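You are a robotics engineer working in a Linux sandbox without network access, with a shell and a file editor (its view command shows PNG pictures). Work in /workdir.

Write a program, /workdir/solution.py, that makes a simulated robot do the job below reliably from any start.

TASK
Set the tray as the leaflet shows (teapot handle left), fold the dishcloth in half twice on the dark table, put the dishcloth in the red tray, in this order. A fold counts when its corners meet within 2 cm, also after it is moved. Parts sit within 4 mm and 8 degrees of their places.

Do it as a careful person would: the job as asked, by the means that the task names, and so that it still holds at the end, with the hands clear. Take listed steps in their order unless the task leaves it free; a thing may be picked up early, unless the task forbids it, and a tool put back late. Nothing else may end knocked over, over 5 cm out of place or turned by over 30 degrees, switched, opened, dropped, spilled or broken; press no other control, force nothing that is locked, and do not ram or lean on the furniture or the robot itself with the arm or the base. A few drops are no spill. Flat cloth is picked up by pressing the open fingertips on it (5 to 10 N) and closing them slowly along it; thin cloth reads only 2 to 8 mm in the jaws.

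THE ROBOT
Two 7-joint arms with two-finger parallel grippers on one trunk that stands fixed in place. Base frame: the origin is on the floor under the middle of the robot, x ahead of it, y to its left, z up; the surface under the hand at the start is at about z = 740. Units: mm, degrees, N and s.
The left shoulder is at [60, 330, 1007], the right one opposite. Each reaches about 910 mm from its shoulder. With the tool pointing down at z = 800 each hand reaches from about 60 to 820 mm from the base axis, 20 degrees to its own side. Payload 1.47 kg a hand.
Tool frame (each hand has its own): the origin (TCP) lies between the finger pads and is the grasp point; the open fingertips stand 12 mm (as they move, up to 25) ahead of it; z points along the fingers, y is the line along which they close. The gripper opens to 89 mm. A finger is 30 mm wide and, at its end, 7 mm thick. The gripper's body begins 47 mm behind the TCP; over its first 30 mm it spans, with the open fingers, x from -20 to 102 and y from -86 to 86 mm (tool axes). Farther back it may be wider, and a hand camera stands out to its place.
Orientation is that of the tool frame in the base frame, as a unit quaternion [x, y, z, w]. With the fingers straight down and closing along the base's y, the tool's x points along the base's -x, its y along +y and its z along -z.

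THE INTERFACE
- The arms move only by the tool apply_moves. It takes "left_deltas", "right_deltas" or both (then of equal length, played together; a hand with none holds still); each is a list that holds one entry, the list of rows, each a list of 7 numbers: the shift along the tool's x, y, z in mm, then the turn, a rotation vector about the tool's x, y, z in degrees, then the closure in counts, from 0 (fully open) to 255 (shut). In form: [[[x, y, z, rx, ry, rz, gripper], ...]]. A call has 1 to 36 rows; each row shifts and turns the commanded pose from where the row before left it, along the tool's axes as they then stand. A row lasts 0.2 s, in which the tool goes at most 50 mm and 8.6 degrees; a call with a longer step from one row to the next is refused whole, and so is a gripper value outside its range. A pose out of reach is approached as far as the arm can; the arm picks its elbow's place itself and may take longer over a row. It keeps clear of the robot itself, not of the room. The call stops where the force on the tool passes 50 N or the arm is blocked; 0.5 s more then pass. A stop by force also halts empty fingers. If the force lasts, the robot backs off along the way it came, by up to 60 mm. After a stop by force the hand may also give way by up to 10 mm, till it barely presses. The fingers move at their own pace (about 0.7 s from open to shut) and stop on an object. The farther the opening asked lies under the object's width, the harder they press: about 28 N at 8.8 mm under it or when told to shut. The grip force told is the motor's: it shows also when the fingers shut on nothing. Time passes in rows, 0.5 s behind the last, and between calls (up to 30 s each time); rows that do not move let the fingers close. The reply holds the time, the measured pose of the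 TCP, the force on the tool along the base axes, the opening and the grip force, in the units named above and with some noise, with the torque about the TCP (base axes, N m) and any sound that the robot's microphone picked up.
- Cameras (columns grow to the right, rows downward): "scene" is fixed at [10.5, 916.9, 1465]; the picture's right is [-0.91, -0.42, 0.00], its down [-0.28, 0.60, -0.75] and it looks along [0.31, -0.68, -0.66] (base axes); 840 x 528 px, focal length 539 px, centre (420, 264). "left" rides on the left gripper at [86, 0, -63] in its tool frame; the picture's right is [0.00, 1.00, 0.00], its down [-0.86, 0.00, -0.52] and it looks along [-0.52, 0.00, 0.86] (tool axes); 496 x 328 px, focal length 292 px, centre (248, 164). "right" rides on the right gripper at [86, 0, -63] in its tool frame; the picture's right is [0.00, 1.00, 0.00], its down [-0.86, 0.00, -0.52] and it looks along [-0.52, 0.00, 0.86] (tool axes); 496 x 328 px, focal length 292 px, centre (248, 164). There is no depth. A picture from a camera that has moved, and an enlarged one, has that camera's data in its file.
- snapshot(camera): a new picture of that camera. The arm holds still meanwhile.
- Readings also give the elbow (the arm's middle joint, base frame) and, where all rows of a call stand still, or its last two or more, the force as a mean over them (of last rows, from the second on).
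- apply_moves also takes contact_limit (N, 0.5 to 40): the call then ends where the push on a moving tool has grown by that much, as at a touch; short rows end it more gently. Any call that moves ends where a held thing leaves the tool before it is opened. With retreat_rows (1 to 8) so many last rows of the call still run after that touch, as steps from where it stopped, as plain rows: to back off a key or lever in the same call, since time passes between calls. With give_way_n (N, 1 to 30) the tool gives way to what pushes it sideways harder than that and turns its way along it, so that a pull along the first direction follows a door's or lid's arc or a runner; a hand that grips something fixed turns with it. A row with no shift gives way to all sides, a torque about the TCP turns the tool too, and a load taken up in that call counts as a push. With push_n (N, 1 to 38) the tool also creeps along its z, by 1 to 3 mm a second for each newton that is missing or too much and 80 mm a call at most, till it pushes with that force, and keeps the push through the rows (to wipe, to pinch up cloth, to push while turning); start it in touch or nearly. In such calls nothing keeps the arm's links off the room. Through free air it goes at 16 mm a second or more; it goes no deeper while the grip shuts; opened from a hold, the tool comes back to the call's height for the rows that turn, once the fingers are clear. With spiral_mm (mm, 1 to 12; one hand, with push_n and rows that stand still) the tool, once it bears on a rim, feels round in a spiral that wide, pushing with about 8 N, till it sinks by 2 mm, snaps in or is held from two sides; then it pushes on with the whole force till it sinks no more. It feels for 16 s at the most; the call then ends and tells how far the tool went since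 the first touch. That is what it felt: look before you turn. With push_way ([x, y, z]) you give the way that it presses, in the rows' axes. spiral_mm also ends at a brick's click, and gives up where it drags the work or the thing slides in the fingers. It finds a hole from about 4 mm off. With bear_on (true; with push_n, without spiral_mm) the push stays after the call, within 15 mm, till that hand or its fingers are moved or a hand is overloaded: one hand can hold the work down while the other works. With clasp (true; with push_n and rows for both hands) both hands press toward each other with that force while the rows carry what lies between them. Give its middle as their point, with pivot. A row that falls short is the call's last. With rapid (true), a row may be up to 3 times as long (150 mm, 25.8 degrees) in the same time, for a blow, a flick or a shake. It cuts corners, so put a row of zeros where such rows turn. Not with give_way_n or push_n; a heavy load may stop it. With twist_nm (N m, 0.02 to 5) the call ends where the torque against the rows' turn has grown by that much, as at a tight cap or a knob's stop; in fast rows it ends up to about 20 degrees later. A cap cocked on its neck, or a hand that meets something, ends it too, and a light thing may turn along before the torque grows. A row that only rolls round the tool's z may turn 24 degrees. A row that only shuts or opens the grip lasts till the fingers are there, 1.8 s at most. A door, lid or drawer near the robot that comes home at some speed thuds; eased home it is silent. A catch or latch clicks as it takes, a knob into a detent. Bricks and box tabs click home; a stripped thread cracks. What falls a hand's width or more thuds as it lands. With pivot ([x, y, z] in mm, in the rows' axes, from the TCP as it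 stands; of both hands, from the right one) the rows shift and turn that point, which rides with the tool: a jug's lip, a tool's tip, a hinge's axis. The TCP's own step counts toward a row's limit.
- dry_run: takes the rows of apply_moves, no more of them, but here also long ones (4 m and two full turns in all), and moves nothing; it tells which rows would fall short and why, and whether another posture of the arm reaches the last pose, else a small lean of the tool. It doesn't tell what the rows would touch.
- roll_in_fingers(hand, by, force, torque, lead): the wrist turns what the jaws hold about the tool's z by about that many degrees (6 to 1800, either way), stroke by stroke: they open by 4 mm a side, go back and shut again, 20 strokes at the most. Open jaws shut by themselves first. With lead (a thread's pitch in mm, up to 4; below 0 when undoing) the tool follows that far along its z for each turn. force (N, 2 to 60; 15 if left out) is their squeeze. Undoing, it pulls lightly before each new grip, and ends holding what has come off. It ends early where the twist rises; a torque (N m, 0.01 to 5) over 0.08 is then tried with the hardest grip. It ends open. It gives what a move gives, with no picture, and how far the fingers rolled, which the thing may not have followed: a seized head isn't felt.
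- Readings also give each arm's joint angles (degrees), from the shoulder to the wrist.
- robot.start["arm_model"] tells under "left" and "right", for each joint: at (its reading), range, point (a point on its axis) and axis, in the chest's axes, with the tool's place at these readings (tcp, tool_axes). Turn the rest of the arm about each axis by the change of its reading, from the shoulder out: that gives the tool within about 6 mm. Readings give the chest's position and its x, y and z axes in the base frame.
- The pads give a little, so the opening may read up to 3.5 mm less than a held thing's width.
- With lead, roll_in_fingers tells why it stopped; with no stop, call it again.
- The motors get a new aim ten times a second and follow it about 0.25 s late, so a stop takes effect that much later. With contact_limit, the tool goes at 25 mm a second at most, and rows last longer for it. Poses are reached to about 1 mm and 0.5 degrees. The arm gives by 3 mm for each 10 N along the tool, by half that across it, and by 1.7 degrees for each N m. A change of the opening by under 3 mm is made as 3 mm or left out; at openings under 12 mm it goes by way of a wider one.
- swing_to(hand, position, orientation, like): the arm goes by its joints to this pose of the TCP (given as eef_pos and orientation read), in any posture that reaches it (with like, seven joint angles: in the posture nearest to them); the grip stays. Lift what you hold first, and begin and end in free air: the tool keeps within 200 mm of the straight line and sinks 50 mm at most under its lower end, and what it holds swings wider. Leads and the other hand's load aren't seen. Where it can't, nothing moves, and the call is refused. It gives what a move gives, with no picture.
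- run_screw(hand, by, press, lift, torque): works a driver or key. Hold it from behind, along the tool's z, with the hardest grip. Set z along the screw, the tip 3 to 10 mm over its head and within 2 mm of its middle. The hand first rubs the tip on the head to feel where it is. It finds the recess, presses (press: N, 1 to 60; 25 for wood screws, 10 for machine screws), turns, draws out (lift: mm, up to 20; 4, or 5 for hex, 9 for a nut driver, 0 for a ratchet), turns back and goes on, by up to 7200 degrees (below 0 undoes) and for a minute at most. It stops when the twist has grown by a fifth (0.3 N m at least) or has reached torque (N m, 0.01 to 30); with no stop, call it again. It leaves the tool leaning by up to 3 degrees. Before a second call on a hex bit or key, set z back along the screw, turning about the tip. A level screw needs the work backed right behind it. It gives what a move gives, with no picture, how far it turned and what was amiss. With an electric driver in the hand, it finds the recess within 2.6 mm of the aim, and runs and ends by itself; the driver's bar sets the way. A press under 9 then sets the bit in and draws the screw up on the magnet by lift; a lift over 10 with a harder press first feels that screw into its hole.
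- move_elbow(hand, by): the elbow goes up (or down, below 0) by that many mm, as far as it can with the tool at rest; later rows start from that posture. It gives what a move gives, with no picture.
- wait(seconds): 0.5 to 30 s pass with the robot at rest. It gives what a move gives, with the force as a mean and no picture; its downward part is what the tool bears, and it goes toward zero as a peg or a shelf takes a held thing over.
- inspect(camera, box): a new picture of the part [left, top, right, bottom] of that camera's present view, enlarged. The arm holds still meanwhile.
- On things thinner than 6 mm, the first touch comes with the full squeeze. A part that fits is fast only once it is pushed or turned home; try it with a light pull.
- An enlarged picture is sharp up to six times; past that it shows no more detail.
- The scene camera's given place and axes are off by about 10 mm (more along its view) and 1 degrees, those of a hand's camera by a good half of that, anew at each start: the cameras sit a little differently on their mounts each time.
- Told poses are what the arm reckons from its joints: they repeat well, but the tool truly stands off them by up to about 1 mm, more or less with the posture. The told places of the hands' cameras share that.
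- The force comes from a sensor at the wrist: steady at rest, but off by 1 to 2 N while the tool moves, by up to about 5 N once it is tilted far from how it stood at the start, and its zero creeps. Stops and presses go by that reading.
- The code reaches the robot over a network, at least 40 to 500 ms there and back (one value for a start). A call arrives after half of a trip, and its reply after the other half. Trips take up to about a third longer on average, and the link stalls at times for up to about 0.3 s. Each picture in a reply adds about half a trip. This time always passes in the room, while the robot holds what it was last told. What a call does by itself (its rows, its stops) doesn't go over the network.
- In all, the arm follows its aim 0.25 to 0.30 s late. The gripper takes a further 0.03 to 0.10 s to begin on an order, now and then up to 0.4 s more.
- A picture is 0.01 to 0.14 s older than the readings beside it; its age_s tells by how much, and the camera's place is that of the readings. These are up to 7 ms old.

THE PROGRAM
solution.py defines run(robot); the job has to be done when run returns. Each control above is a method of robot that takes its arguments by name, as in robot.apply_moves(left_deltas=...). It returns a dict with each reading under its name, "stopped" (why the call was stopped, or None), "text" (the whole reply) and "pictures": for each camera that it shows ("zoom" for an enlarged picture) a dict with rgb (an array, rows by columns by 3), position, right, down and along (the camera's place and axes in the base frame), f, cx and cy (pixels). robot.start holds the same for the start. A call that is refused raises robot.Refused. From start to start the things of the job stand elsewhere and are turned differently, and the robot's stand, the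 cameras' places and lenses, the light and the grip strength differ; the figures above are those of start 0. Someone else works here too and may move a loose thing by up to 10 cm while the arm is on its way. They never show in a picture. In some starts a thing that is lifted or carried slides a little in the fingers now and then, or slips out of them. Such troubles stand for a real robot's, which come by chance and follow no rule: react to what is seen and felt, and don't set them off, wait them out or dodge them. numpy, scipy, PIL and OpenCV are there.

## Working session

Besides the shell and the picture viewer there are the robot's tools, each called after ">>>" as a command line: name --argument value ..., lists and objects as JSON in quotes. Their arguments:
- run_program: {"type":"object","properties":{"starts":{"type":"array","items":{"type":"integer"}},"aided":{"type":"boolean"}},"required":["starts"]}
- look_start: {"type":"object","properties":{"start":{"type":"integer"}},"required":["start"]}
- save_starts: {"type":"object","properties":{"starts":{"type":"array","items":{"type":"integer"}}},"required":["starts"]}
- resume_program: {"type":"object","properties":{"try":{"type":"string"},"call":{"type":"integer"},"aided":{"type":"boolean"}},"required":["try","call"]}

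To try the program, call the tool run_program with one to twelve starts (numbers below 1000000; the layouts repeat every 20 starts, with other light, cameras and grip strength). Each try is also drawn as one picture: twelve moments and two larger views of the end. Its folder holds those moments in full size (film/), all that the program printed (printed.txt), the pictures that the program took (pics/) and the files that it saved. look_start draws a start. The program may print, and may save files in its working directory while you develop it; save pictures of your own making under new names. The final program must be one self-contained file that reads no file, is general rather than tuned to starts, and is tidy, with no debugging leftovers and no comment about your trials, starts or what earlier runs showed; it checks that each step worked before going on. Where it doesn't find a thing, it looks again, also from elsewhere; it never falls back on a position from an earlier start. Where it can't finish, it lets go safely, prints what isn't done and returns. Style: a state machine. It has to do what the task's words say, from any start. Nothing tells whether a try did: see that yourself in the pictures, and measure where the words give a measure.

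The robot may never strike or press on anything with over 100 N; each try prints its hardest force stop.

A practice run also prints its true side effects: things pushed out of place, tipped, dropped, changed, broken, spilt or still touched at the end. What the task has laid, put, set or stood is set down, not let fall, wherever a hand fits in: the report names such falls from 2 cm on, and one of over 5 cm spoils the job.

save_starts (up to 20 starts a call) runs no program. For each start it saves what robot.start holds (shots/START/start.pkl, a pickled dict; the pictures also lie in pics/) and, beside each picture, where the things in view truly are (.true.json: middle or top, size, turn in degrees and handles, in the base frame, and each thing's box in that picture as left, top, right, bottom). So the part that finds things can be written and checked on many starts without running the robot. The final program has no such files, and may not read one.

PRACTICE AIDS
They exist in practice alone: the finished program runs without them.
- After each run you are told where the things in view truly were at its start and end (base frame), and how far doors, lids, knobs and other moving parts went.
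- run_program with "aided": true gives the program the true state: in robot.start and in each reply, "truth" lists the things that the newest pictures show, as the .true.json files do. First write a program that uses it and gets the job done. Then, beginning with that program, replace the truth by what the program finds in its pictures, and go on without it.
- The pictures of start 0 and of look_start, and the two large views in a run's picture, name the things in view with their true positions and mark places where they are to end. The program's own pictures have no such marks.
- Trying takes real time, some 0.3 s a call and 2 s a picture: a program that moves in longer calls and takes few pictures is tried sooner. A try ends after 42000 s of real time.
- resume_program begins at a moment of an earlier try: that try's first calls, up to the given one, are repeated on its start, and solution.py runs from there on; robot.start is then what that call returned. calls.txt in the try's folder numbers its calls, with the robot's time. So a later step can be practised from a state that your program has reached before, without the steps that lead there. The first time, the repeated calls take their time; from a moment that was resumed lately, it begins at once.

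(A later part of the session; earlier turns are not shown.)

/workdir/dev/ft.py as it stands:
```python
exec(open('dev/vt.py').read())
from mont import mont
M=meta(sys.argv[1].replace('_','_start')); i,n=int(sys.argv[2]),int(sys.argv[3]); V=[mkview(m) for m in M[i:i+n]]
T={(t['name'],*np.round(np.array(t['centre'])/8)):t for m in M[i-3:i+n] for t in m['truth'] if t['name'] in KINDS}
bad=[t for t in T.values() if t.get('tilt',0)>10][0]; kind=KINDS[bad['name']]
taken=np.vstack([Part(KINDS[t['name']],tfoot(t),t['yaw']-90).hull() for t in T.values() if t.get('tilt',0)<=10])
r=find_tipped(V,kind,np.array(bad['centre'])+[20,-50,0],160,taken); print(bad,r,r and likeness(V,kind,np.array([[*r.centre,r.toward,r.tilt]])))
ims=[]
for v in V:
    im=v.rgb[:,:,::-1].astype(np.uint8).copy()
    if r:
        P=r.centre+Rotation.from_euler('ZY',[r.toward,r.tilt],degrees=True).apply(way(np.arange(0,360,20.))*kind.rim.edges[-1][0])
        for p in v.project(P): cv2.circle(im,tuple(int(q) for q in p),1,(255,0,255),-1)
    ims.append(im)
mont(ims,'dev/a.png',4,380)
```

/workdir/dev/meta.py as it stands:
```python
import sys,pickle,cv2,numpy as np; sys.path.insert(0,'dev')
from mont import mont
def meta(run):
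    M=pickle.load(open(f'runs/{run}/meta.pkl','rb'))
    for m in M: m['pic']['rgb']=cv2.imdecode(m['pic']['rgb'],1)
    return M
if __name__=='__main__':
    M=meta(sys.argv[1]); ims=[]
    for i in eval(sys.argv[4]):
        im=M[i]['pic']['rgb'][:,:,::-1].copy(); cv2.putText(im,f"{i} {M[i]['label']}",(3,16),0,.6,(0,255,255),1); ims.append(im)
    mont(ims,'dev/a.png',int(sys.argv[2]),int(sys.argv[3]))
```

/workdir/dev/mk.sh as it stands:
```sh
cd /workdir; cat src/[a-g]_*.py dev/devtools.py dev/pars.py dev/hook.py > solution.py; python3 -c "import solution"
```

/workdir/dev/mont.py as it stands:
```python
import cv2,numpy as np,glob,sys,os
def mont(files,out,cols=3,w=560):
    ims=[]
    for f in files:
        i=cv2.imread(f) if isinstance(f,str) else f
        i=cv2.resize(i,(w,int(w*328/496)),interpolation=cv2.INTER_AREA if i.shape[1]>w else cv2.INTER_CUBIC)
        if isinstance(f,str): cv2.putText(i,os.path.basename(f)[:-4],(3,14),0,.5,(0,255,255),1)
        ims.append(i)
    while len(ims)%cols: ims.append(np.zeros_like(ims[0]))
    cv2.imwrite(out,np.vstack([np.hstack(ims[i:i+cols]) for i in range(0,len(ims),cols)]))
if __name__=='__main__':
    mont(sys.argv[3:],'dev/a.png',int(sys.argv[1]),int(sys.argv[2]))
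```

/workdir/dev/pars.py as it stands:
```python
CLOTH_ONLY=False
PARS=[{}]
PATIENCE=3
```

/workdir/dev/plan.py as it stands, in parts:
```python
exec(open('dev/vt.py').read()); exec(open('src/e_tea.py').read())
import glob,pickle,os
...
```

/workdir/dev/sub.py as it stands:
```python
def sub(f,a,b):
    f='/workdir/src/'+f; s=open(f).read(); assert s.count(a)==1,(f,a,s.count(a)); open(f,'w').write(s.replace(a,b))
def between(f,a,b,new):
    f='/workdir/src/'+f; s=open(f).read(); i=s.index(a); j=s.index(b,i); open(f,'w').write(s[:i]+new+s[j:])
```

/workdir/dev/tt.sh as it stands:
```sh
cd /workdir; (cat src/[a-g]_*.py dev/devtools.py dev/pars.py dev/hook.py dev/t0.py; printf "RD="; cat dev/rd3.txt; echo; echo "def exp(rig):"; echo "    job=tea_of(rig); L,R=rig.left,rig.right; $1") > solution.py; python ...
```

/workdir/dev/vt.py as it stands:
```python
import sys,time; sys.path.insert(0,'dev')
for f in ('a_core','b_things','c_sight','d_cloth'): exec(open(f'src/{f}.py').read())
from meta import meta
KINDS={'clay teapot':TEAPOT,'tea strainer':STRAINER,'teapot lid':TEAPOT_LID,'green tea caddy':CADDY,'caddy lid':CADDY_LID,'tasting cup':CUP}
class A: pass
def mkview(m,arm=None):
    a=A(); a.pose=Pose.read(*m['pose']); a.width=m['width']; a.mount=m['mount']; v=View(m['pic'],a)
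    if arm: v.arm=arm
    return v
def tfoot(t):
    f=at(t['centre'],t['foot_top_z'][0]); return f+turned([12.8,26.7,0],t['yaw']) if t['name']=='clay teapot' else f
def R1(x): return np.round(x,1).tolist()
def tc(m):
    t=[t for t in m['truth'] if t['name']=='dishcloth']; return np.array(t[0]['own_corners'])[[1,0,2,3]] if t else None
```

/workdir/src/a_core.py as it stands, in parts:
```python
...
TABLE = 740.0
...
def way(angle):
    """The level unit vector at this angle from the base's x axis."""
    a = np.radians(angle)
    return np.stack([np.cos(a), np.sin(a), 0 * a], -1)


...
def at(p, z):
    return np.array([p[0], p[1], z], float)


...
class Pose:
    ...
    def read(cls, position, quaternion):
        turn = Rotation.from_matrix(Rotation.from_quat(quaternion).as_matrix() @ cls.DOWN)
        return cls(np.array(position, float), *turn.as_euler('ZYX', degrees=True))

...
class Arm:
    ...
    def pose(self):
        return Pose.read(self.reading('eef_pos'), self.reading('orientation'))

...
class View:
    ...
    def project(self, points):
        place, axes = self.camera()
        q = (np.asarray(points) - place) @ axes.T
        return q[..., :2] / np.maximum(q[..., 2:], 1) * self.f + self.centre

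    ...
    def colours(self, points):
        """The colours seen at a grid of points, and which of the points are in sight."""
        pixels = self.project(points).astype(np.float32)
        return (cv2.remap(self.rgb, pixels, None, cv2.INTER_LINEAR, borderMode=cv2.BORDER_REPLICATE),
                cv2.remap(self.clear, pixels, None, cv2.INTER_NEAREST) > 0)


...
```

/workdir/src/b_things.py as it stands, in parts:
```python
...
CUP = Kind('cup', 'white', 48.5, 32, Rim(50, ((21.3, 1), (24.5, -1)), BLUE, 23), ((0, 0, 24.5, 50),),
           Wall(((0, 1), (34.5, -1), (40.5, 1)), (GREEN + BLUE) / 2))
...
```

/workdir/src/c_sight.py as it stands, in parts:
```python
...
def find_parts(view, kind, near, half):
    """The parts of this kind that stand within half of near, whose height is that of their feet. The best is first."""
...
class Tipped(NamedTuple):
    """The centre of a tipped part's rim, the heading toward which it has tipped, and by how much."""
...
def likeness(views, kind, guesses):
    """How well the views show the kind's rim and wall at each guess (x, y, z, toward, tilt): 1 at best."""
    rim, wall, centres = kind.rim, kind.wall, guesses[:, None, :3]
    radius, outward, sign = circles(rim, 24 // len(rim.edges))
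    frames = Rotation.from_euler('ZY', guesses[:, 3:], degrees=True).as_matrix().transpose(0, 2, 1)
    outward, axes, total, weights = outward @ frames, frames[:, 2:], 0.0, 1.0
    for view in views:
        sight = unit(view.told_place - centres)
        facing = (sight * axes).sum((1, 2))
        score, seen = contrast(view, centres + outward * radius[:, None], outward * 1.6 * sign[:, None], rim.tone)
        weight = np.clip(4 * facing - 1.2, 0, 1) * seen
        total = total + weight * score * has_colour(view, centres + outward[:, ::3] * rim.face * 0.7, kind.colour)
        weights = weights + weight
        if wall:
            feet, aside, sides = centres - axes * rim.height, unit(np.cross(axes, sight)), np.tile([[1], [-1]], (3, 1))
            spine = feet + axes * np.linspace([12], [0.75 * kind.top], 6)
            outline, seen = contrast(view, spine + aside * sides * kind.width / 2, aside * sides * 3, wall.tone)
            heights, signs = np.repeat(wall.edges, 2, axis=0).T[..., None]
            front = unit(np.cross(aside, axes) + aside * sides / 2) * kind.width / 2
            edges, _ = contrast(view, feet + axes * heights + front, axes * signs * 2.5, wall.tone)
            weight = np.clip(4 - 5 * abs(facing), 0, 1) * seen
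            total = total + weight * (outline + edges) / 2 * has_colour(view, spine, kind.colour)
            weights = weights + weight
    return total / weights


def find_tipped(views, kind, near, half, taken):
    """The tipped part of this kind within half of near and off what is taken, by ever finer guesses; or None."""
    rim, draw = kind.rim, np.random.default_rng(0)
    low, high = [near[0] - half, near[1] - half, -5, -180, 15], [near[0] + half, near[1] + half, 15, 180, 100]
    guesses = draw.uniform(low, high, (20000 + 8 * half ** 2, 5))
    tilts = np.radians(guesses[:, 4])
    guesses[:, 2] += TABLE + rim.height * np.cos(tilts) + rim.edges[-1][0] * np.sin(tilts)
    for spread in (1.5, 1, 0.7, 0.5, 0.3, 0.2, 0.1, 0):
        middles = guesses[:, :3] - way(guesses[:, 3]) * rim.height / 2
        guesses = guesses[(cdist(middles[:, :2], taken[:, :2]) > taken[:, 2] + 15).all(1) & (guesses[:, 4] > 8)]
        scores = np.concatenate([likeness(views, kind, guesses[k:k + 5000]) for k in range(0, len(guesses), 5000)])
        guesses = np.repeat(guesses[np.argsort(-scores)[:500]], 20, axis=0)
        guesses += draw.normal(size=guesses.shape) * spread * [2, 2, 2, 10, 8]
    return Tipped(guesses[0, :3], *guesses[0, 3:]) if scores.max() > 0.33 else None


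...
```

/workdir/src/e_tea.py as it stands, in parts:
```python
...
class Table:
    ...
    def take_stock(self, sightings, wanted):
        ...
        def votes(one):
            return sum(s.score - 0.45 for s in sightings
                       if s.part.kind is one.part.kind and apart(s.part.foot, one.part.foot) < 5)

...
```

>>> resume_program --try "145_start25" --call 161 --aided true

```text
start 25: the program ran to its end; ended at 781 s after 245 calls; force stops 0; side effects: none; picture: runs/160_start25/film.png
truly, at the start (base frame, mm): clay teapot middle [386.0, 216.0, 772.0], turned -7.0 degrees; tea strainer middle [338.0, 55.0, 758.0], turned 78.0 degrees; teapot lid middle [352.0, -30.0, 756.0], turned 93.0 degrees; green tea caddy middle [577.0, -61.0, 775.0], turned 97.0 degrees; caddy lid middle [438.0, 27.0, 750.0], turned 71.0 degrees; tasting cup middle [504.0, 313.0, 765.0], turned 44.0 degrees; tasting cup middle [345.0, 348.0, 765.0], turned 137.0 degrees; tasting cup middle [607.0, 304.0, 765.0], turned -170.0 degrees; tasting cup middle [635.0, 379.0, 765.0], turned -80.0 degrees; dishcloth middle [478.0, -239.0, 741.0], its own corners [[303.0, -96.0, 741.0], [302.0, -369.0, 741.0], [645.0, -376.0, 741.0], [646.0, -103.0, 742.0]], 100% lying open; dark table top [630.0, -100.0, 740.0], turned -90.0 degrees; towel basket top [500.0, -500.0, 745.0], turned -90.0 degrees; bamboo tea tray middle [585.0, 125.0, 748.0], turned -90.0 degrees; red tray middle [500.0, -500.0, 755.0], turned -90.0 degrees
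truly, at the end (base frame, mm): clay teapot middle [633.0, 172.0, 780.0], turned 179.0 degrees; teapot lid middle [620.0, 145.0, 823.0], turned 122.0 degrees; green tea caddy middle [626.0, 37.0, 783.0], turned 98.0 degrees; caddy lid middle [626.0, 37.0, 814.0], turned 71.0 degrees; tasting cup middle [533.0, 94.0, 773.0], turned -56.0 degrees; tasting cup middle [353.0, 349.0, 765.0], turned 142.0 degrees; tasting cup middle [533.0, 29.0, 773.0], turned 110.0 degrees; tasting cup middle [471.0, 349.0, 764.0], turned -20.0 degrees; dishcloth middle [478.0, -239.0, 741.0], its own corners [[303.0, -96.0, 741.0], [302.0, -369.0, 741.0], [645.0, -376.0, 741.0], [646.0, -103.0, 742.0]], 100% lying open; dark table top [630.0, -100.0, 740.0], turned -90.0 degrees; towel basket top [500.0, -500.0, 745.0], turned -90.0 degrees; red tray middle [500.0, -500.0, 755.0], turned -90.0 degrees; bamboo tea tray middle [585.0, 125.0, 748.0], turned -90.0 degrees; red end cap middle [500.0, 685.0, 753.0], turned 90.0 degrees; orange offer flag middle [580.0, 700.0, 773.0], turned -90.0 degrees
```

```bash
cd /workdir && cat runs/160_start25/log.txt | cut -c1-260
```

```text
recov find_ find_ measu surve choos appro grip
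 ft 4 7 40
 ft 3 1 46
seek_tipped [530.5, 190.0, 751.1] -86.8 92.2 [('ng cup', [471.0, 349.0, 764.0], 88)]
TROUBLE take_tipped there is no room or reach to stand the cup up 486 pic 41 87.7 88.8 [-2.5, 96.0, 17.0, 0]
TR take_tipped there is no room or reach to stand the cup up 87.7
take_tipped 87.7 0.1 [('ng cup', [471.0, 349.0, 764.0], 88)]
 ft 4 7 50
 ft 3 1 50
seek_tipped [344.7, 347.4, 788.1] 69.4 8.2 [('ng cup', [471.0, 349.0, 764.0], 88)]
take_tipped 48.3 -2.6 [('ng cup', [471.0, 349.0, 764.0], 88)]
TROUBLE park the cup had to be stood on a free spot 627 pic 70 64.3 88.8 [-2.8, -6.3, -1.4, 0]
TR park the cup had to be stood on a free spot 64.3
park 64.3 5.6 [('ng cup', [471.0, 349.0, 764.0], 88)]
 ft 4 7 58
 ft 3 1 53
seek_tipped [350.7, 349.3, 787.5] -50.3 8.2 [('ng cup', [471.0, 349.0, 764.0], 88)]
take_tipped 47.7 -2.4 [('ng cup', [471.0, 349.0, 764.0], 88)]
TROUBLE park the cup had to be stood on a free spot 781 pic 101 64.3 88.8 [-4.8, 4.8, -2.0, 0]
TR park the cup had to be stood on a free spot 64.3
park 64.3 6.0 [('ng cup', [471.0, 349.0, 764.0], 88)]
recov find_ find_ measu surve seek_ take_ recov find_ find_ measu surve seek_ take_ park recov find_ find_ measu surve seek_ take_ park
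un
    try: exp(rig)
         ~~~^^^^^
  File "solution.py", line 2174, in exp
    job=tea_of(rig); L,R=rig.left,rig.right; [(lay(job,s,y),until(job,'carry') or 1/0) for s,y in (((480,380),110),((470,350),250),((520,400),170))]
                                                                                  ~^~
ZeroDivisionError: division by zero
```

```bash
cd /workdir && python3 - <<'E'
exec(open('dev/vt.py').read())
M=meta('160_start25')
for i in list(range(19,34))+list(range(46,60)):
    m=M[i]; v=mkview(m)
    S=find_parts(v,CUP,at((450,250),TABLE),380)
    print(i,[(np.round(s.part.foot[:2]).astype(int).tolist(),round(float(s.score),2)) for s in S if s.part.foot[1]>250],end='; ')
E
python3 dev/meta.py 160_start25 4 380 "[34,35,36,37,38,39,40,58]"
```

```text
19 []; 20 [([464, 311], 0.65)]; 21 [([345, 348], 0.62)]; 22 [([345, 347], 0.74)]; 23 []; 24 []; 25 [([345, 347], 0.56)]; 26 []; 27 []; 28 []; 29 []; 30 [([345, 347], 0.5)]; 31 [([345, 348], 0.5)]; 32 [([345, 346], 0.72)]; 33 [([345, 347], 0.47)]; 46 []; 47 [([463, 311], 0.62)]; 48 [([345, 347], 0.63)]; 49 [([344, 347], 0.54)]; 50 []; 51 []; 52 [([345, 347], 0.54)]; 53 []; 54 []; 55 []; 56 []; 57 [([345, 347], 0.5)]; 58 [([345, 348], 0.5)]; 59 [([345, 347], 0.53)]; 
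```

View /workdir/dev/a.png

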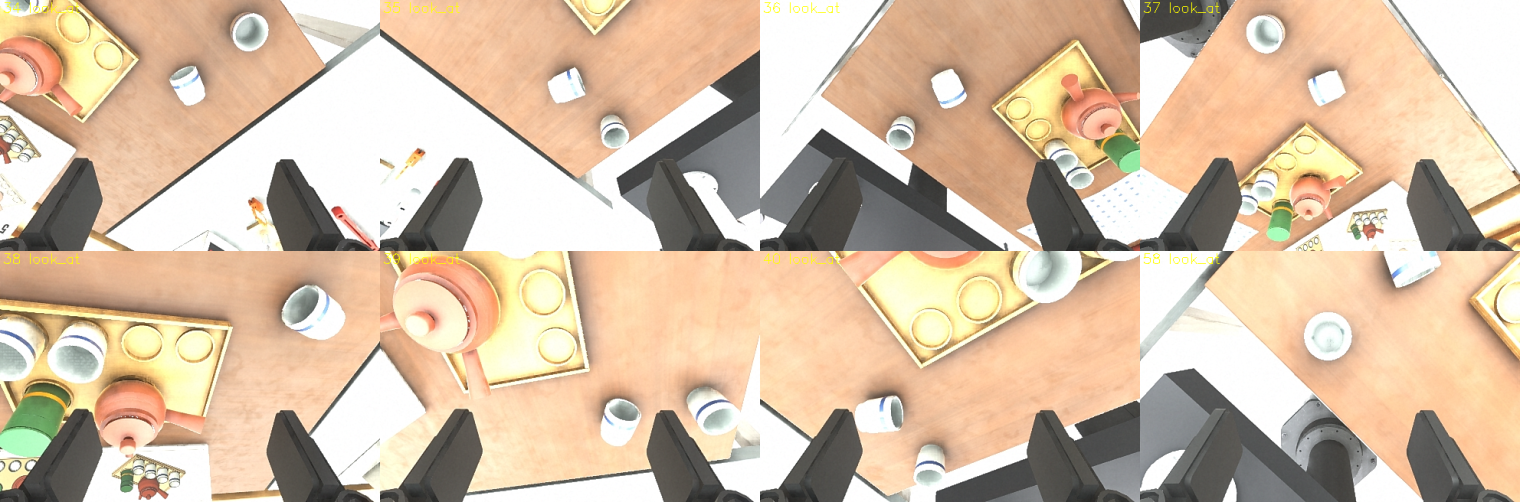

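```bash
cd /workdir && python3 - <<'E'
exec(open('dev/vt.py').read())
from mont import mont
M=meta('160_start25'); V=[mkview(m) for m in M[34:38]]
r=find_tipped(V,CUP,np.array([471,349,0.]),35,np.zeros((1,4))); print(r, r and likeness(V,CUP,np.array([[*r.centre,r.toward,r.tilt]])))
for g in ([*r.centre,r.toward,r.tilt],[530.5,190,751.1,-86.8,92.2]):
    g=np.array([g]); print([R1(100*likeness([v],CUP,g)) for v in V]); t=Tipped(g[0,:3],*g[0,3:])
    print([np.median(v.colours((t.centre-t.axis*np.linspace([12],[38],6))[None])[0],axis=1).round().tolist() for v in V])
E
```

```text
None NoneTraceback (most recent call last):
  File "<stdin>", line 5, in <module>
AttributeError: 'NoneType' object has no attribute 'centre'
```

```bash
cd /workdir && cat > dev/ft2.py <<'E'
exec(open('dev/vt.py').read())
exec(open('src/c_sight.py').read().replace('scores.max() > 0.','scores.max() > 0.00'))
from mont import mont
M=meta('160_start25'); V=[mkview(m) for m in M[34:41]]
r=find_tipped(V,CUP,np.array([471,349,0.]),35,np.zeros((1,4))); print(r, r and likeness(V,CUP,np.array([[*r.centre,r.toward,r.tilt]])))
for g in ([*r.centre,r.toward,r.tilt],[530.5,190,751.1,-86.8,92.2]):
    g=np.array([g]); print([R1(100*likeness([v],CUP,g)) for v in V],likeness(V[:4],CUP,g)); t=Tipped(g[0,:3],*g[0,3:])
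    print([np.median(v.colours((t.centre-t.axis*np.linspace([12],[38],6))[None])[0],axis=1).round().tolist() for v in V])
ims=[]
for v in V:
    im=cv2.resize(v.rgb[:,:,::-1].astype(np.uint8),None,fx=3,fy=3)
    for h in (0,9.5,15.5,50):
        P=r.centre-r.axis*h+Rotation.from_euler('ZY',[r.toward,r.tilt],degrees=True).apply(way(np.arange(0,360,30.))*24.5)
        for p in v.project(P): cv2.circle(im,tuple(int(3*q+1) for q in p),1,(255,0,255),-1)
    c=v.project(r.centre-r.axis*25)*3; ims.append(cv2.getRectSubPix(im,(260,260),tuple(map(float,c))))
mont(ims,'dev/a.png',7,215)
E
python3 dev/ft2.py
```

```text
Tipped(centre=array([461.37757134, 313.96699289, 757.02867296]), toward=np.float64(-118.64840174385353), tilt=np.float64(105.75192689097508)) [0.33494493]
[[16.6], [23.3], [11.2], [2.0], [20.7], [28.9], [29.6]] [0.21947281]
[[[243.0, 254.0, 254.0]], [[253.0, 254.0, 255.0]], [[255.0, 255.0, 255.0]], [[253.0, 255.0, 254.0]], [[157.0, 168.0, 162.0]], [[162.0, 188.0, 194.0]], [[217.0, 235.0, 245.0]]]
[[31.3], [0.0], [0.0], [17.2], [30.7], [26.5], [35.6]] [0.24391456]
[[[255.0, 254.0, 202.0]], [[255.0, 254.0, 205.0]], [[254.0, 254.0, 175.0]], [[254.0, 253.0, 203.0]], [[254.0, 254.0, 215.0]], [[255.0, 255.0, 236.0]], [[255.0, 255.0, 216.0]]]
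```

View /workdir/dev/a.png

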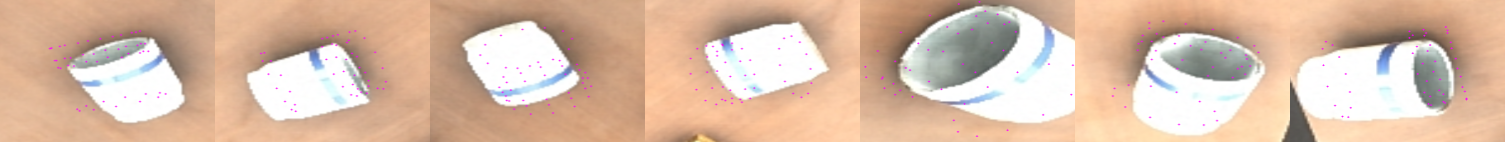

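```bash
cd /workdir && python3 - <<'E'
exec(open('dev/vt.py').read())
M=meta('160_start25'); V=[mkview(m) for m in M[34:41]]
print([t for t in M[36]['truth'] if t.get('tilt',0)>10 and 'cup' in t['name']],[[t['centre'] for t in m['truth'] if t.get('tilt',0)>10 and 'cup' in t['name']] for m in M[34:41]])
g=np.array([[462.4,325.5,764.9,-110,88]])
print([R1(100*likeness([v],CUP,g)) for v in V],likeness(V[:4],CUP,g),likeness(V,CUP,g))
for v in V: print(R1(v.told_place),R1(v.pose.p),R1([v.pose.yaw,v.pose.pitch,v.pose.roll]))
E
```

```text
[{'name': 'tasting cup', 'centre': [471.0, 349.0, 764.0], 'size': [49.0, 48.0, 50.0], 'yaw': -20.0, 'tilt': 88, 'foot_top_z': [735.0, 793.0]}] [[[471.0, 349.0, 764.0]], [[471.0, 349.0, 764.0]], [[471.0, 349.0, 764.0]], [[471.0, 349.0, 764.0]], [[471.0, 349.0, 764.0]], [[471.0, 349.0, 764.0]], [[471.0, 349.0, 764.0]]]
[[-7.5], [-13.1], [-16.3], [-13.5], [20.0], [11.5], [-4.9]] [-0.19989684] [-0.02829536]
[364.9, 245.5, 1119.2] [427.6, 306.6, 1057.7] [44.6, -0.3, -0.2]
[574.7, 245.9, 1119.8] [512.7, 307.0, 1057.7] [135.2, -0.0, 0.5]
[574.4, 453.8, 1120.2] [513.2, 392.6, 1057.8] [-134.8, 0.3, -0.0]
[366.5, 453.7, 1119.6] [427.9, 391.8, 1057.4] [-45.0, 0.0, 0.1]
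[388.9, 156.5, 979.2] [481.5, 177.8, 930.3] [7.9, -8.0, 7.9]
[495.1, 109.3, 996.7] [513.6, 194.5, 934.8] [77.8, -0.1, 0.1]
[601.7, 154.0, 997.3] [528.1, 200.1, 935.2] [148.0, 0.1, -0.1]
```

```bash
cd /workdir && python3 - <<'E'
exec(open('dev/vt.py').read())
from mont import mont
M=meta('160_start25'); V=[mkview(m) for m in M[34:41]]
r=Tipped(np.array([462.4,325.5,764.9]),-110,88)
ims=[]
for v in V:
    im=cv2.resize(v.rgb[:,:,::-1].astype(np.uint8),None,fx=3,fy=3)
    for h in (0,50):
        P=r.centre-r.axis*h+Rotation.from_euler('ZY',[r.toward,r.tilt],degrees=True).apply(way(np.arange(0,360,15.))*24.5)
        cv2.polylines(im,[(3*v.project(P)+1).astype(np.int32)],True,(255,0,255) if h else (0,0,255),1)
    c=v.project(r.centre-r.axis*25)*3; ims.append(cv2.getRectSubPix(im,(260,260),tuple(map(float,c))))
mont(ims,'dev/a.png',7,215)
print(M[34]['mount'],meta('145_start25')[50]['mount'])
E
```

```text
[ 1.17405034  6.77569392 -4.7613964  -0.21918496  0.41763603 -0.36706639] [ 1.17405034  6.77569392 -4.7613964  -0.21918496  0.41763603 -0.36706639]
```

View /workdir/dev/a.png

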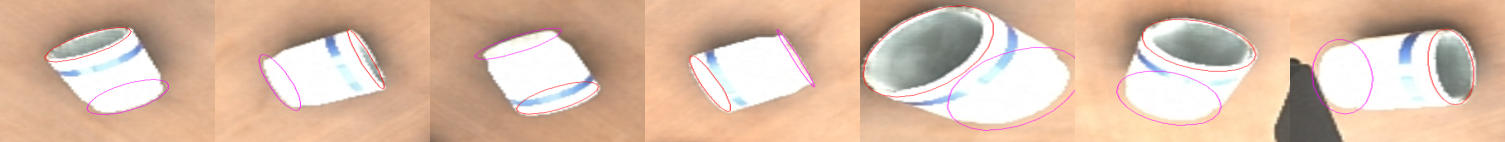

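```bash
cd /workdir && python3 - <<'E'
import sys; sys.path.insert(0,'dev')
from sub import *
sub('c_sight.py',"aside * sides * 3, wall.tone)","-3 * aside * sides, wall.tone)")
sub('e_tea.py',"return sum(s.score - 0.45 for s in sightings","return sum(max(s.score - 0.45, 0.16) for s in sightings")
E
python3 dev/ft2.py; python3 dev/ft.py 160_25 34 4;  python3 dev/ft.py 159_25 29 4; python3 dev/ft.py 145_25 60 8
```

```text
Tipped(centre=array([461.60214907, 324.91570709, 764.81158896]), toward=np.float64(-110.43079438755566), tilt=np.float64(88.84218284519673)) [0.65496767]
[[39.1], [40.3], [38.7], [35.2], [43.1], [44.2], [42.2]] [0.61194278]
[[[253.0, 254.0, 254.0]], [[254.0, 254.0, 254.0]], [[255.0, 255.0, 255.0]], [[254.0, 255.0, 255.0]], [[231.0, 252.0, 253.0]], [[252.0, 254.0, 254.0]], [[255.0, 254.0, 255.0]]]
[[-11.3], [0.0], [0.0], [-17.7], [-8.4], [-8.4], [-3.7]] [-0.14570224]
[[[255.0, 254.0, 202.0]], [[255.0, 254.0, 205.0]], [[254.0, 254.0, 175.0]], [[254.0, 253.0, 203.0]], [[254.0, 254.0, 215.0]], [[255.0, 255.0, 236.0]], [[255.0, 255.0, 216.0]]]
{'name': 'tasting cup', 'centre': [471.0, 349.0, 764.0], 'size': [49.0, 48.0, 50.0], 'yaw': -20.0, 'tilt': 88, 'foot_top_z': [735.0, 793.0]} Tipped(centre=array([460.90300268, 325.94698988, 765.70073131]), toward=np.float64(-111.40211448266366), tilt=np.float64(89.46014558976229)) [0.62170359]
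{'name': 'tasting cup', 'centre': [479.0, 348.0, 764.0], 'size': [49.0, 48.0, 50.0], 'yaw': -19.0, 'tilt': 88, 'foot_top_z': [736.0, 792.0]} Tipped(centre=array([471.35251489, 324.19108308, 764.07204463]), toward=np.float64(-111.74801243866384), tilt=np.float64(89.48333194018204)) [0.60339369]
{'name': 'tasting cup', 'centre': [501.0, 367.0, 764.0], 'size': [49.0, 48.0, 50.0], 'yaw': 82.0, 'tilt': 88, 'foot_top_z': [731.0, 797.0]} Tipped(centre=array([475.33683753, 373.53268036, 763.23594162]), toward=np.float64(169.45506458094508), tilt=np.float64(84.56809986059055)) [0.8035055]
```

```bash
cd /workdir && sed -i 's/scores.max() > 0.33/scores.max() > 0.36/' src/c_sight.py && sh dev/tt.sh "[(lay(job,s,y),until(job,'carry') or 1/0) for s,y in (((480,380),110),((470,350),250),((520,400),170))]"
```

```text
(no output)
```

>>> resume_program --try "145_start25" --call 161 --aided true

```text
start 25: the program ran to its end; ended at 844 s after 282 calls; force stops 0; side effects: tea cup is still touched; picture: runs/161_start25/film.png
truly, at the start (base frame, mm): clay teapot middle [386.0, 216.0, 772.0], turned -7.0 degrees; tea strainer middle [338.0, 55.0, 758.0], turned 78.0 degrees; teapot lid middle [352.0, -30.0, 756.0], turned 93.0 degrees; green tea caddy middle [577.0, -61.0, 775.0], turned 97.0 degrees; caddy lid middle [438.0, 27.0, 750.0], turned 71.0 degrees; tasting cup middle [504.0, 313.0, 765.0], turned 44.0 degrees; tasting cup middle [345.0, 348.0, 765.0], turned 137.0 degrees; tasting cup middle [607.0, 304.0, 765.0], turned -170.0 degrees; tasting cup middle [635.0, 379.0, 765.0], turned -80.0 degrees; dishcloth middle [478.0, -239.0, 741.0], its own corners [[303.0, -96.0, 741.0], [302.0, -369.0, 741.0], [645.0, -376.0, 741.0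], [646.0, -103.0, 742.0]], 100% lying open; dark table top [630.0, -100.0, 740.0], turned -90.0 degrees; towel basket top [500.0, -500.0, 745.0], turned -90.0 degrees; bamboo tea tray middle [585.0, 125.0, 748.0], turned -90.0 degrees; red tray middle [500.0, -500.0, 755.0], turned -90.0 degrees
truly, at the end (base frame, mm): clay teapot middle [633.0, 172.0, 780.0], turned 179.0 degrees; teapot lid middle [620.0, 145.0, 823.0], turned 122.0 degrees; green tea caddy middle [626.0, 37.0, 783.0], turned 98.0 degrees; caddy lid middle [626.0, 37.0, 814.0], turned 71.0 degrees; tasting cup middle [345.0, 348.0, 765.0], turned 137.0 degrees; tasting cup middle [533.0, 29.0, 773.0], turned 110.0 degrees; tasting cup middle [505.0, 315.0, 765.0], turned 157.0 degrees; dishcloth middle [478.0, -239.0, 741.0], its own corners [[303.0, -96.0, 741.0], [302.0, -369.0, 741.0], [645.0, -376.0, 741.0], [646.0, -103.0, 742.0]], 100% lying open; dark table top [630.0, -100.0, 740.0], turned -90.0 degrees; towel basket top [500.0, -500.0, 745.0], turned -90.0 degrees; bamboo tea tray middle [585.0, 125.0, 748.0], turned -90.0 degrees; red tray middle [500.0, -500.0, 755.0], turned -90.0 degrees; red end cap middle [500.0, 685.0, 753.0], turned 90.0 degrees; orange offer flag middle [580.0, 700.0, 773.0], turned -90.0 degrees; tea tray leaflet middle [850.0, 78.0, 873.0], turned -89.0 degrees
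```

```bash
cd /workdir && cat runs/161_start25/log.txt | cut -c1-260
```

```text
recov find_ find_ measu surve choos appro grip
 ft 4 7 61
 ft 3 1 60
seek_tipped [455.9, 328.0, 758.4] -108.5 96.1 [('ng cup', [462.0, 351.0, 764.0], 88)]
take_tipped 48.3 -28.7 [('ng cup', [463.0, 350.0, 763.0], 89)]
TROUBLE park the cup had to be stood on a free spot 511 pic 43 64.3 88.8 [8.7, 25.1, 33.7, 89]
TR park the cup had to be stood on a free spot 64.3
park 64.3 62.0 []
recov find_ find_ measu surve seek_ take_ park recov find_ find_ measu surve choos appro grip
 ft 4 7 63
 ft 3 2 65
seek_tipped [496.9, 390.7, 762.3] -184.1 88.6 [('ng cup', [521.0, 390.0, 764.0], 88)]
take_tipped 48.3 48.3 [('ng cup', [521.0, 389.0, 763.0], 89)]
TROUBLE park the cup had to be stood on a free spot 761 pic 93 64.3 88.8 [25.8, -1.9, 32.1, 89]
TR park the cup had to be stood on a free spot 64.3
park 64.3 -35.1 []
recov find_ find_ measu surve seek_ take_ park recov find_ find_ measu surve choos appro grip
```

```bash
cd /workdir && sh dev/tt.sh "tgo(job,job.recover)"
```

```text
(no output)
```

>>> resume_program --try "062_start139" --call 32 --aided true

```text
start 139: the program ran to its end; ended at 280 s after 95 calls; force stops 0; side effects: none; picture: runs/162_start139/film.png
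truly, at the start (base frame, mm): clay teapot middle [387.0, 286.0, 772.0], turned 165.0 degrees; tea strainer middle [362.0, 157.0, 758.0], turned 91.0 degrees; teapot lid middle [331.0, 69.0, 756.0], turned 98.0 degrees; green tea caddy middle [448.0, 158.0, 775.0], turned 94.0 degrees; caddy lid middle [415.0, 41.0, 750.0], turned -2.0 degrees; tasting cup middle [335.0, 411.0, 765.0], turned 88.0 degrees; tasting cup middle [352.0, 527.0, 765.0], turned -109.0 degrees; tasting cup middle [557.0, 455.0, 765.0], turned -63.0 degrees; tasting cup middle [702.0, 424.0, 765.0], turned -118.0 degrees; dishcloth middle [489.0, -125.0, 741.0], its own corners [[316.0, 20.0, 741.0], [311.0, -253.0, 741.0], [654.0, -264.0, 741.0], [659.0, 9.0, 742.0]], 100% lying open; dark table top [630.0, 0.0, 740.0], turned -90.0 degrees; towel basket top [500.0, -400.0, 745.0], turned -90.0 degrees; bamboo tea tray middle [585.0, 225.0, 748.0], turned -90.0 degrees; red tray middle [500.0, -400.0, 755.0], turned -90.0 degrees
truly, at the end (base frame, mm): clay teapot middle [382.0, 287.0, 772.0], turned 172.0 degrees; tea strainer middle [362.0, 157.0, 758.0], turned 91.0 degrees; teapot lid middle [331.0, 69.0, 756.0], turned 98.0 degrees; green tea caddy middle [448.0, 158.0, 775.0], turned 94.0 degrees; caddy lid middle [415.0, 41.0, 750.0], turned -2.0 degrees; tasting cup middle [335.0, 411.0, 765.0], turned 88.0 degrees; tasting cup middle [557.0, 455.0, 765.0], turned -63.0 degrees; tasting cup middle [702.0, 424.0, 765.0], turned -118.0 degrees; dishcloth middle [489.0, -125.0, 741.0], its own corners [[316.0, 20.0, 741.0], [311.0, -253.0, 741.0], [654.0, -264.0, 741.0], [659.0, 9.0, 742.0]], 100% lying open; dark table top [630.0, 0.0, 740.0], turned -90.0 degrees; towel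 basket top [500.0, -400.0, 745.0], turned -90.0 degrees; bamboo tea tray middle [585.0, 225.0, 748.0], turned -90.0 degrees; red tray middle [500.0, -400.0, 755.0], turned -90.0 degrees
```

```bash
cd /workdir && cat runs/162_start139/log.txt | cut -c1-260; sh dev/mk.sh; cat src/f_fold.py
```

```text
 ft 4 6 76
 ft 3 1 74
seek_tipped [551.0, 273.8, 817.7] 36.7 40.0 [('teapot', [544.0, 285.0, 774.0], 40)]
TROUBLE roll_back the teapot had to be rolled back onto its foot 207 pic 24 0.0 88.7 [25.5, 12.0, 73.0, 5, 40]
roll_back 0.0 0.2 [('teapot', [534.0, 275.0, 783.0], 11)]
TROUBLE park the teapot had to be stood on a free spot 279 pic 38 84.3 88.7 [0.7, -0.7, 7.0, 2, 7]
park 84.3 0.4 []
recov find_ find_ measu surve seek_ roll_ recov find_ find_ measu surve choos appro grip park FAIL


# ---------------------------------------------------------------- folding the cloth

class ClothFolding:
    """The states in which both hands fold the dishcloth and lay it in the red tray. Each returns the next.

    The first fold hangs the cloth from its middle line and draws it out double, its open edge toward the robot.
    The second turns the right half over the left, so that all four corners lie at the near left.
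    """

    HEM = 46.5              # how much of the edge is gathered for the second fold
    LANDING = 56.0          # how far beyond the fingers that edge comes to lie
    LEFT_REACH = (335, -312)    # the farthest spot at which the left hand can take an edge

    def __init__(self, rig, table, then):
        self.rig, self.left, self.right, self.table, self.then = rig, rig.left, rig.right, table, then
        self.sheet = self.flat = self.hands = None
        self.folds, self.pulls, self.in_tray = 0, 0, False
        self.bite = 20.0        # how deep the second crease is taken
        self.settled = 0

    def look_at(self, target, distance, yaw):
        return look_at(self.right, at(target, TABLE), distance, yaw, self.table.hulls())

    def measure(self, near, distance, height, yaws=(180, 120, 240)):
        """Looks at the cloth, from elsewhere if need be, till a view shows all of it."""
        for farther, yaw in enumerate(yaws):
            view = self.look_at(near, distance + 50 * farther, yaw)
            sheet = view and find_sheet(view, near, TABLE + height)
            if sheet and sheet.whole:
                self.sheet = sheet
                return sheet
            near = sheet.centre if sheet else near
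        raise Trouble('the dishcloth was not seen whole')

    def travel(self, arm, goal, width):
        travel(arm, goal, self.table.hulls(), width=width)

    def withdraw_left(self):
        pose = self.left.pose
        self.left.move(pose.raised_to(max(pose.p[2], TABLE + 120)).shifted([-15, 50, 0]),
                       Pose(np.array([max(pose.p[0], 360), max(pose.p[1] + 200, 180), TABLE + 220]), pose.yaw))

    def check_leaflet(self):
        """Sees where the leaflet stands by now, since both hands are to work beside it."""
        with suppress(Trouble):
            self.table.locate_leaflet(self.left)
        self.left.go_to_rest()
        return self.find_cloth

    def find_cloth(self):
        tray = self.table.tray.centre
        for spot in ((450, tray[1] - 350), (450, tray[1] - 550), (620, tray[1] - 350), (400, tray[1] - 200)):
            view = self.look_at(spot, 500, 120)
            self.sheet = view and find_sheet(view, spot)
            if self.sheet:
                return self.find_red_tray if self.right.calibrated else self.fit_camera
        raise Trouble('the dishcloth was not found')

    def fit_camera(self):
        """Looks at the pattern from three sides and from afar, which shows how the camera sits on the hand."""
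        near = self.sheet.centre
        views = [self.look_at(near + X * ahead, distance, yaw)
                 for ahead, distance, yaw in ((0, 440, 270), (20, 480, 180), (60, 440, 90))]
        calibrate_on_cloth(self.right, views, near)
        if not self.right.calibrated:
            raise Trouble("the dishcloth's pattern was not seen well")
        calibrate_on_cloth(self.right, views + [self.look_at(near + [20, -200, 0], 500, 180)], near)
        return self.find_red_tray

    def locate_red_tray(self):
        known, cloth = self.table.red_tray, self.sheet.centre
        for spot in (known.centre if known else cloth - Y * 270, cloth - Y * 330, cloth + [150, -270, 0]):
            view = self.look_at(spot, 430, 180)
            red = view and find_red_tray(view, spot)
            if red:
                self.table.red_tray = red
                return red
        raise Trouble('the red tray was not found')

    def find_red_tray(self):
        self.locate_red_tray()
        return self.assess

    def assess(self):
        """Tells from the cloth's size how far the folding has got."""
        sheet = self.measure(self.sheet.centre + X * 60, 440, 1.5, (90, 180, 270))
        if sheet.size.min() > 230 and (not self.flat or sheet.measures(self.flat.size, 35, 15)):
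            if clearance(sheet.edge, self.table.leaflet.hull()) < 0 and self.pulls < 3:
                return self.free_cloth
            self.flat, self.folds = self.flat or sheet, 0
            return self.take_middle
        if not self.flat:
            raise Trouble('the dishcloth does not lie open')
        if self.table.red_tray.holds(sheet.centre[None]):
            return self.check_in_tray
        return self.check_double if sheet.size[1] > 0.75 * self.flat.size[1] else self.check_stack

    def free_cloth(self):
        """Slides the cloth out from under the leaflet's foot, which the right hand keeps from coming along.

        The left hand pulls evenly with a finger on either side of the caught threads, lest the weave be skewed.
        """
        sheet, leaflet, away = self.sheet, self.table.leaflet, -self.sheet.x
        stop = Hold(leaflet.foot_near(sheet.centre) + away * 10, leaflet.turn + 180, 22)
        hold = Hold(sheet.ends(stop.p, away)[1] - away * 30 + sheet.y * 4, sheet.turn)
        drag = EdgeGrip(self.rig, {self.left: hold}, -sheet.y, 36, 0)
        self.pulls += 1
        self.right.go_to_rest()
        self.travel(self.left, drag.over(self.left, 60), drag.opening)
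        self.travel(self.right, stop.pose(70, 0, away * 20), 0)
        self.right.must(stop.pose(4, 0, away * 20), stop.pose(4), pace=5, contact_limit=6)
        drag.bear_down(outer_share=0.5)
        drag.move(lambda arm, hold: [arm.pose.shifted(away * 30)], pace=4, hold=1, push_n=drag.FORCE, bear_on=True)
        drag.rise(60)
        self.withdraw_left()
        self.right.move(stop.pose(70, 0, away * 30), pace=15)
        return self.assess

    def take_middle(self):
        """Pinches both ends of the middle line."""
        sheet = self.sheet
        right, left = sheet.ends(sheet.centre, sheet.y)
        right = sheet.middle(right + sheet.y * 22, sheet.x) - sheet.x
        left = sheet.middle(left - sheet.y * 22, sheet.x) - sheet.x / 2
        yaw = heading(left - right)
        self.hands = Hands(self.rig, {self.right: Hold(right, yaw), self.left: Hold(left, yaw)})
        for arm, hold in self.hands.holds.items():
            self.travel(arm, hold.pose(100, 46), 46)
        self.confirm_unmoved()
        self.hands.pinch(46)
        if not self.hands.have_cloth():
            raise Trouble('the fingers did not get hold of the dishcloth')
        return self.lay_double

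    def confirm_unmoved(self):
        """Sees, from over the cloth, that its squares still are where they were measured."""
        squares = blue_squares(Plan(self.right.look(), self.sheet.centre, 220))
        gaps = np.linalg.norm(squares[:, None] - self.sheet.squares, axis=2)
        if not len(squares) or np.percentile(gaps.min(1), 70) > 8:
            raise Trouble('the dishcloth is not where it was')

    def lay_double(self):
        """Lifts the cloth till both halves hang, and draws them out on the table beside the red tray."""
        hands, red, length = self.hands, self.table.red_tray, self.sheet.size[0] / 2 - 27
        half = apart(*(hold.p for hold in hands.holds.values())) / 2
        x = min(red.centre[0] - 85, self.LEFT_REACH[0]) + 140
        y = max(red.hull()[:, 1].max() + 44, self.LEFT_REACH[1]) + self.sheet.size[1] / 2
        hands.holds = {self.right: Hold(at((x, y - half), TABLE), 90), self.left: Hold(at((x, y + half), TABLE), 90)}
        run = X * (1.15 * length + 25)
        hands.must(lambda arm, hold: [arm.pose.raised_to(hold.pose(length + 15).p[2]), hold.pose(length + 15, 0, -run)],
                   pace=25, hold=4)
        hands.must(lambda arm, hold: [hold.pose(length - 15, 0, X * 40 - run), hold.pose(10)], pace=18, hold=1)
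        hands.move(lambda arm, hold: [Step(width=25), Step(rows=2), arm.pose.shifted([25, 0, 12]),
                                      arm.pose.shifted([30, 0, 80])], pace=15)
        self.withdraw_left()
        self.sheet.centre = at((x - 70, y), TABLE)
        return self.check_double

    def check_double(self):
        """Halves that are out of line make the outline longer or wider than half the cloth."""
        sheet = self.measure(self.sheet.centre, 340, 3)
        self.folds = int(sheet.measures(self.flat.size / [2, 1], (8, 30), (15, 22)))
        if not self.folds:
            raise Trouble("the first fold's corners do not meet")
        return self.take_edge

    def take_edge(self):
        """Grips the right edge, the right hand by the crease and the left by the loose corners."""
        sheet, hem = self.sheet, self.HEM
        near, far = sheet.ends(sheet.centre - sheet.y * 105, sheet.x)
        holds = {self.right: Hold(sheet.ends(far - sheet.x * 25, sheet.y)[0] + sheet.y * hem, sheet.turn + 180, -14),
                 self.left: Hold(sheet.ends(near + sheet.x * 28, sheet.y)[0] + sheet.y * hem, sheet.turn)}
        self.hands = grip = EdgeGrip(self.rig, holds, -sheet.y, hem + 7, 2)
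        self.travel(self.right, grip.over(self.right, 100), grip.opening)
        self.travel(self.left, grip.over(self.left, 110).shifted(Y * 150), grip.opening)
        self.left.move(grip.over(self.left, 100))
        self.confirm_unmoved()
        grip.take()
        if grip.have_cloth() and self.left.width > 3.3:
            grip.must(lambda arm, hold: [hold.pose(25, 0, sheet.y * 15), hold.pose(48, 0, sheet.y * 45)], pace=12, hold=2)
            if cloth_share(self.left.look(), holds[self.left].p - sheet.y * 12, holds[self.left].p + sheet.y * 85) < 0.1:
                return self.turn_over
            grip.move(lambda arm, hold: [hold.pose(25, 0, sheet.y * 15)], pace=12)
        grip.give_back()
        raise Trouble('the fingers did not get both plies of the dishcloth')

    def turn_over(self):
        """Carries the edge over the left half, which slides a little meanwhile.

        The hands then creep on till they see that both ends of the crease have rolled to the middle of the cloth.
        A thicker grip goes with a rounder crease, which shows farther in.
        """
        sheet, hands, x, y = self.sheet, self.hands, self.sheet.x, self.sheet.y
        half = apart(*sheet.ends(sheet.centre, y)) / 2
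        hands.holds = {arm: hold._replace(p=sheet.ends(hold.p, y)[1] - y * (self.LANDING + 24) - x * 2)
                       for arm, hold in hands.holds.items()}
        corners = {self.left: sheet.corner(-1, 1), self.right: sheet.corner(1, 1)}
        hands.must(lambda arm, hold: [hold.pose(48)], pace=12, hold=2)
        for _ in range(10):
            shorts, lacks = [], []
            for arm, outward, aim in ((self.left, -x, self.right.width / 5 - 3.5), (self.right, x, 6)):
                view = arm.look()
                slide = corner_slide(view, corners[arm], outward, y)
                if slide is not None:
                    corners[arm] = corners[arm] + slide
                    hands.shift(x * (slide @ x) * (arm is self.left))
                past = corner_slide(view, at(corners[arm] - y * half, TABLE + 8), outward, -y)
                shorts.append((corners[arm] - hands.holds[arm].p) @ y - self.LANDING)
                lacks.append(shorts[-1] - 5 if past is None else aim - past @ y)
            wanted = np.minimum(np.multiply(lacks, 1.4), lacks[0] + 0.3 * lacks[1])
            steps = np.clip(wanted, np.subtract(shorts, 28), np.add(shorts, 8)).clip(0, 9)
            for arm, step in zip(corners, steps):
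                hands.holds[arm] = hands.holds[arm].moved(y * step)
            hands.must(lambda arm, hold: [hold.pose(48)], pace=8, hold=2)
            if max(steps) < 1.5:
                break
        hands.shift(y * 10)
        hands.must(lambda arm, hold: [hold.pose(15)], pace=8, hold=1)
        return self.smooth

    def smooth(self):
        """Opens the jaws forward, brushes the gathered edge over with the trailing fingers and strokes it flat."""
        hands, x, y = self.hands, self.sheet.x, self.sheet.y
        corner = Hold(hands.holds[self.left].p + y * 20 + x * 10, self.sheet.turn + 90)
        hands.move(lambda arm, hold: [Step(hold.pose(15, w, y * (w - 4) / 2), w) for w in (14, 24, 35, 46)],
                   pace=12, hold=2)
        hands.move(lambda arm, hold: [hold.pose(11, 46, y * 21), hold.pose(11, 46, y * 36),
                                      Step(hold.pose(13, 24, y * 50), 24, 5)], pace=6, hold=1)
        hands.shift(-y * 30)
        hands.stroke_flat(y)
        self.right.move(self.right.pose.shifted([40, -220, 120]))
        self.left.move(Step(corner.pose(50, 44), 44))
        Hands(self.rig, {self.left: corner}).knead()
        self.withdraw_left()
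        self.sheet.centre = self.sheet.centre + y * self.sheet.size[1] / 4
        return self.check_stack

    def top_corner(self):
        """The corner of the stack's top ply, known by its pattern."""
        flat, sheet = self.flat, self.sheet
        margin = flat.corner(1, -1) - flat.last_square(1, -1)
        return sheet.last_square(-1, 1) - turned(margin, sheet.turn - flat.turn)

    def stagger(self):
        """The way from the top ply's corner to that of the whole stack."""
        return self.sheet.corner(-1, 1) - self.top_corner()

    def corner_gap(self):
        """About how far apart the corners lie: plies that are out of line show at the top corner or in the size."""
        excess = self.sheet.size - self.flat.size / 2 - [0, 2]
        return max(np.linalg.norm(self.stagger()) + 3, 2 * abs(excess).max())

    def check_stack(self):
        self.measure(self.sheet.centre, 330, 9)
        self.folds = 1 + (self.corner_gap() < 20)
        return self.take_stack

    def take_stack(self):
        """Takes the second crease by its faces. The jaws shut evenly on its loop, so that no ply is dragged."""
        sheet, arm = self.sheet, self.right
        self.locate_red_tray()
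        beak = Beak(arm, at(sheet.ends(sheet.centre, sheet.y)[0], TABLE), sheet.turn)
        self.travel(arm, beak.step(-14, 80, 34).pose, 34)
        self.confirm_unmoved()
        beak.take(self.bite)
        if arm.width < (2.7 if self.bite < 30 else 2):
            beak.give_back()
            self.bite = min(self.bite + 6, 32)
            raise Trouble('the fingers did not get all plies of the folded dishcloth', self.check_stack)
        self.hands, self.bite = beak, 20.0
        return self.settle if self.corner_gap() > 17.5 and self.settled < 2 else self.lay_in_tray

    def settle(self):
        """Lifts the crease and draws the stack a little way along the table, which lets its plies fall into line."""
        beak = self.hands
        self.right.must(beak.step(10, 58), beak.step(-5, 42, lean=30), pace=12, hold=1)
        beak.set_down(-20, 7)
        self.settled += 1
        self.knead(self.measure(self.sheet.centre - self.sheet.y * 30, 330, 9))
        return self.check_stack

    def lay_in_tray(self):
        """Draws the stack over the tray's rim and sets its crease down by the far side."""
        red = self.table.red_tray
        beak = Beak(self.right, red.centre, red.turn)
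        self.right.must(beak.step(190, 58), beak.step(95, 62), beak.step(20, 56), beak.step(-45, 42, lean=30),
                        pace=12, hold=1)
        beak.set_down(-60, 12)
        self.sheet.centre = red.centre
        return self.flatten

    def knead(self, sheet, red=None):
        """Ruffles the corners across the bend that the grip has left in them, which lays them flat."""
        spot = sheet.corner(-1, 1) + sheet.x * 38 - sheet.y * 28
        if red:
            spot = red.centre + turned(np.clip(turned(spot - red.centre, -red.turn), -64, 64), red.turn)
        hold = Hold(spot, sheet.turn + 90)
        self.travel(self.right, hold.pose(50, 44), 44)
        Hands(self.rig, {self.right: hold}).knead()

    def flatten(self):
        self.knead(self.measure(self.sheet.centre, 330, 14), self.locate_red_tray())
        return self.check_in_tray

    def check_in_tray(self):
        sheet = self.measure(self.sheet.centre, 330, 14)
        self.in_tray = self.locate_red_tray().holds(sheet.edge)
        self.folds = min(self.folds, 1 + (self.corner_gap() < 20))
        return self.then

    def left_undone(self):
        steps = (("the first fold's corners do not meet", self.folds > 0),
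                 ("the second fold's corners do not meet", self.folds > 1),
                 ('the dishcloth is not in the red tray', self.in_tray))
        return [lack for lack, done in steps if not done]

    def let_go(self):
        """Lowers cloth that is still held, opens the fingers and lifts both hands clear."""
        holding = [arm for arm in (self.left, self.right) if arm.asked < 1 < arm.width]
        if holding:
            self.rig.move({arm: [arm.pose.raised_to(TABLE + 40)] for arm in holding}, pace=5, contact_limit=8)
            self.rig.move({arm: [Step(width=40)] for arm in holding}, hold=3)
        self.rig.move({arm: [arm.pose.raised_to(max(arm.pose.p[2], TABLE + 140))] for arm in (self.left, self.right)}, pace=20)
        if self.left.pose.p[1] < 170:
            self.withdraw_left()

    def recover(self):
        self.let_go()
        self.right.go_to_rest()
        return self.check_leaflet
```

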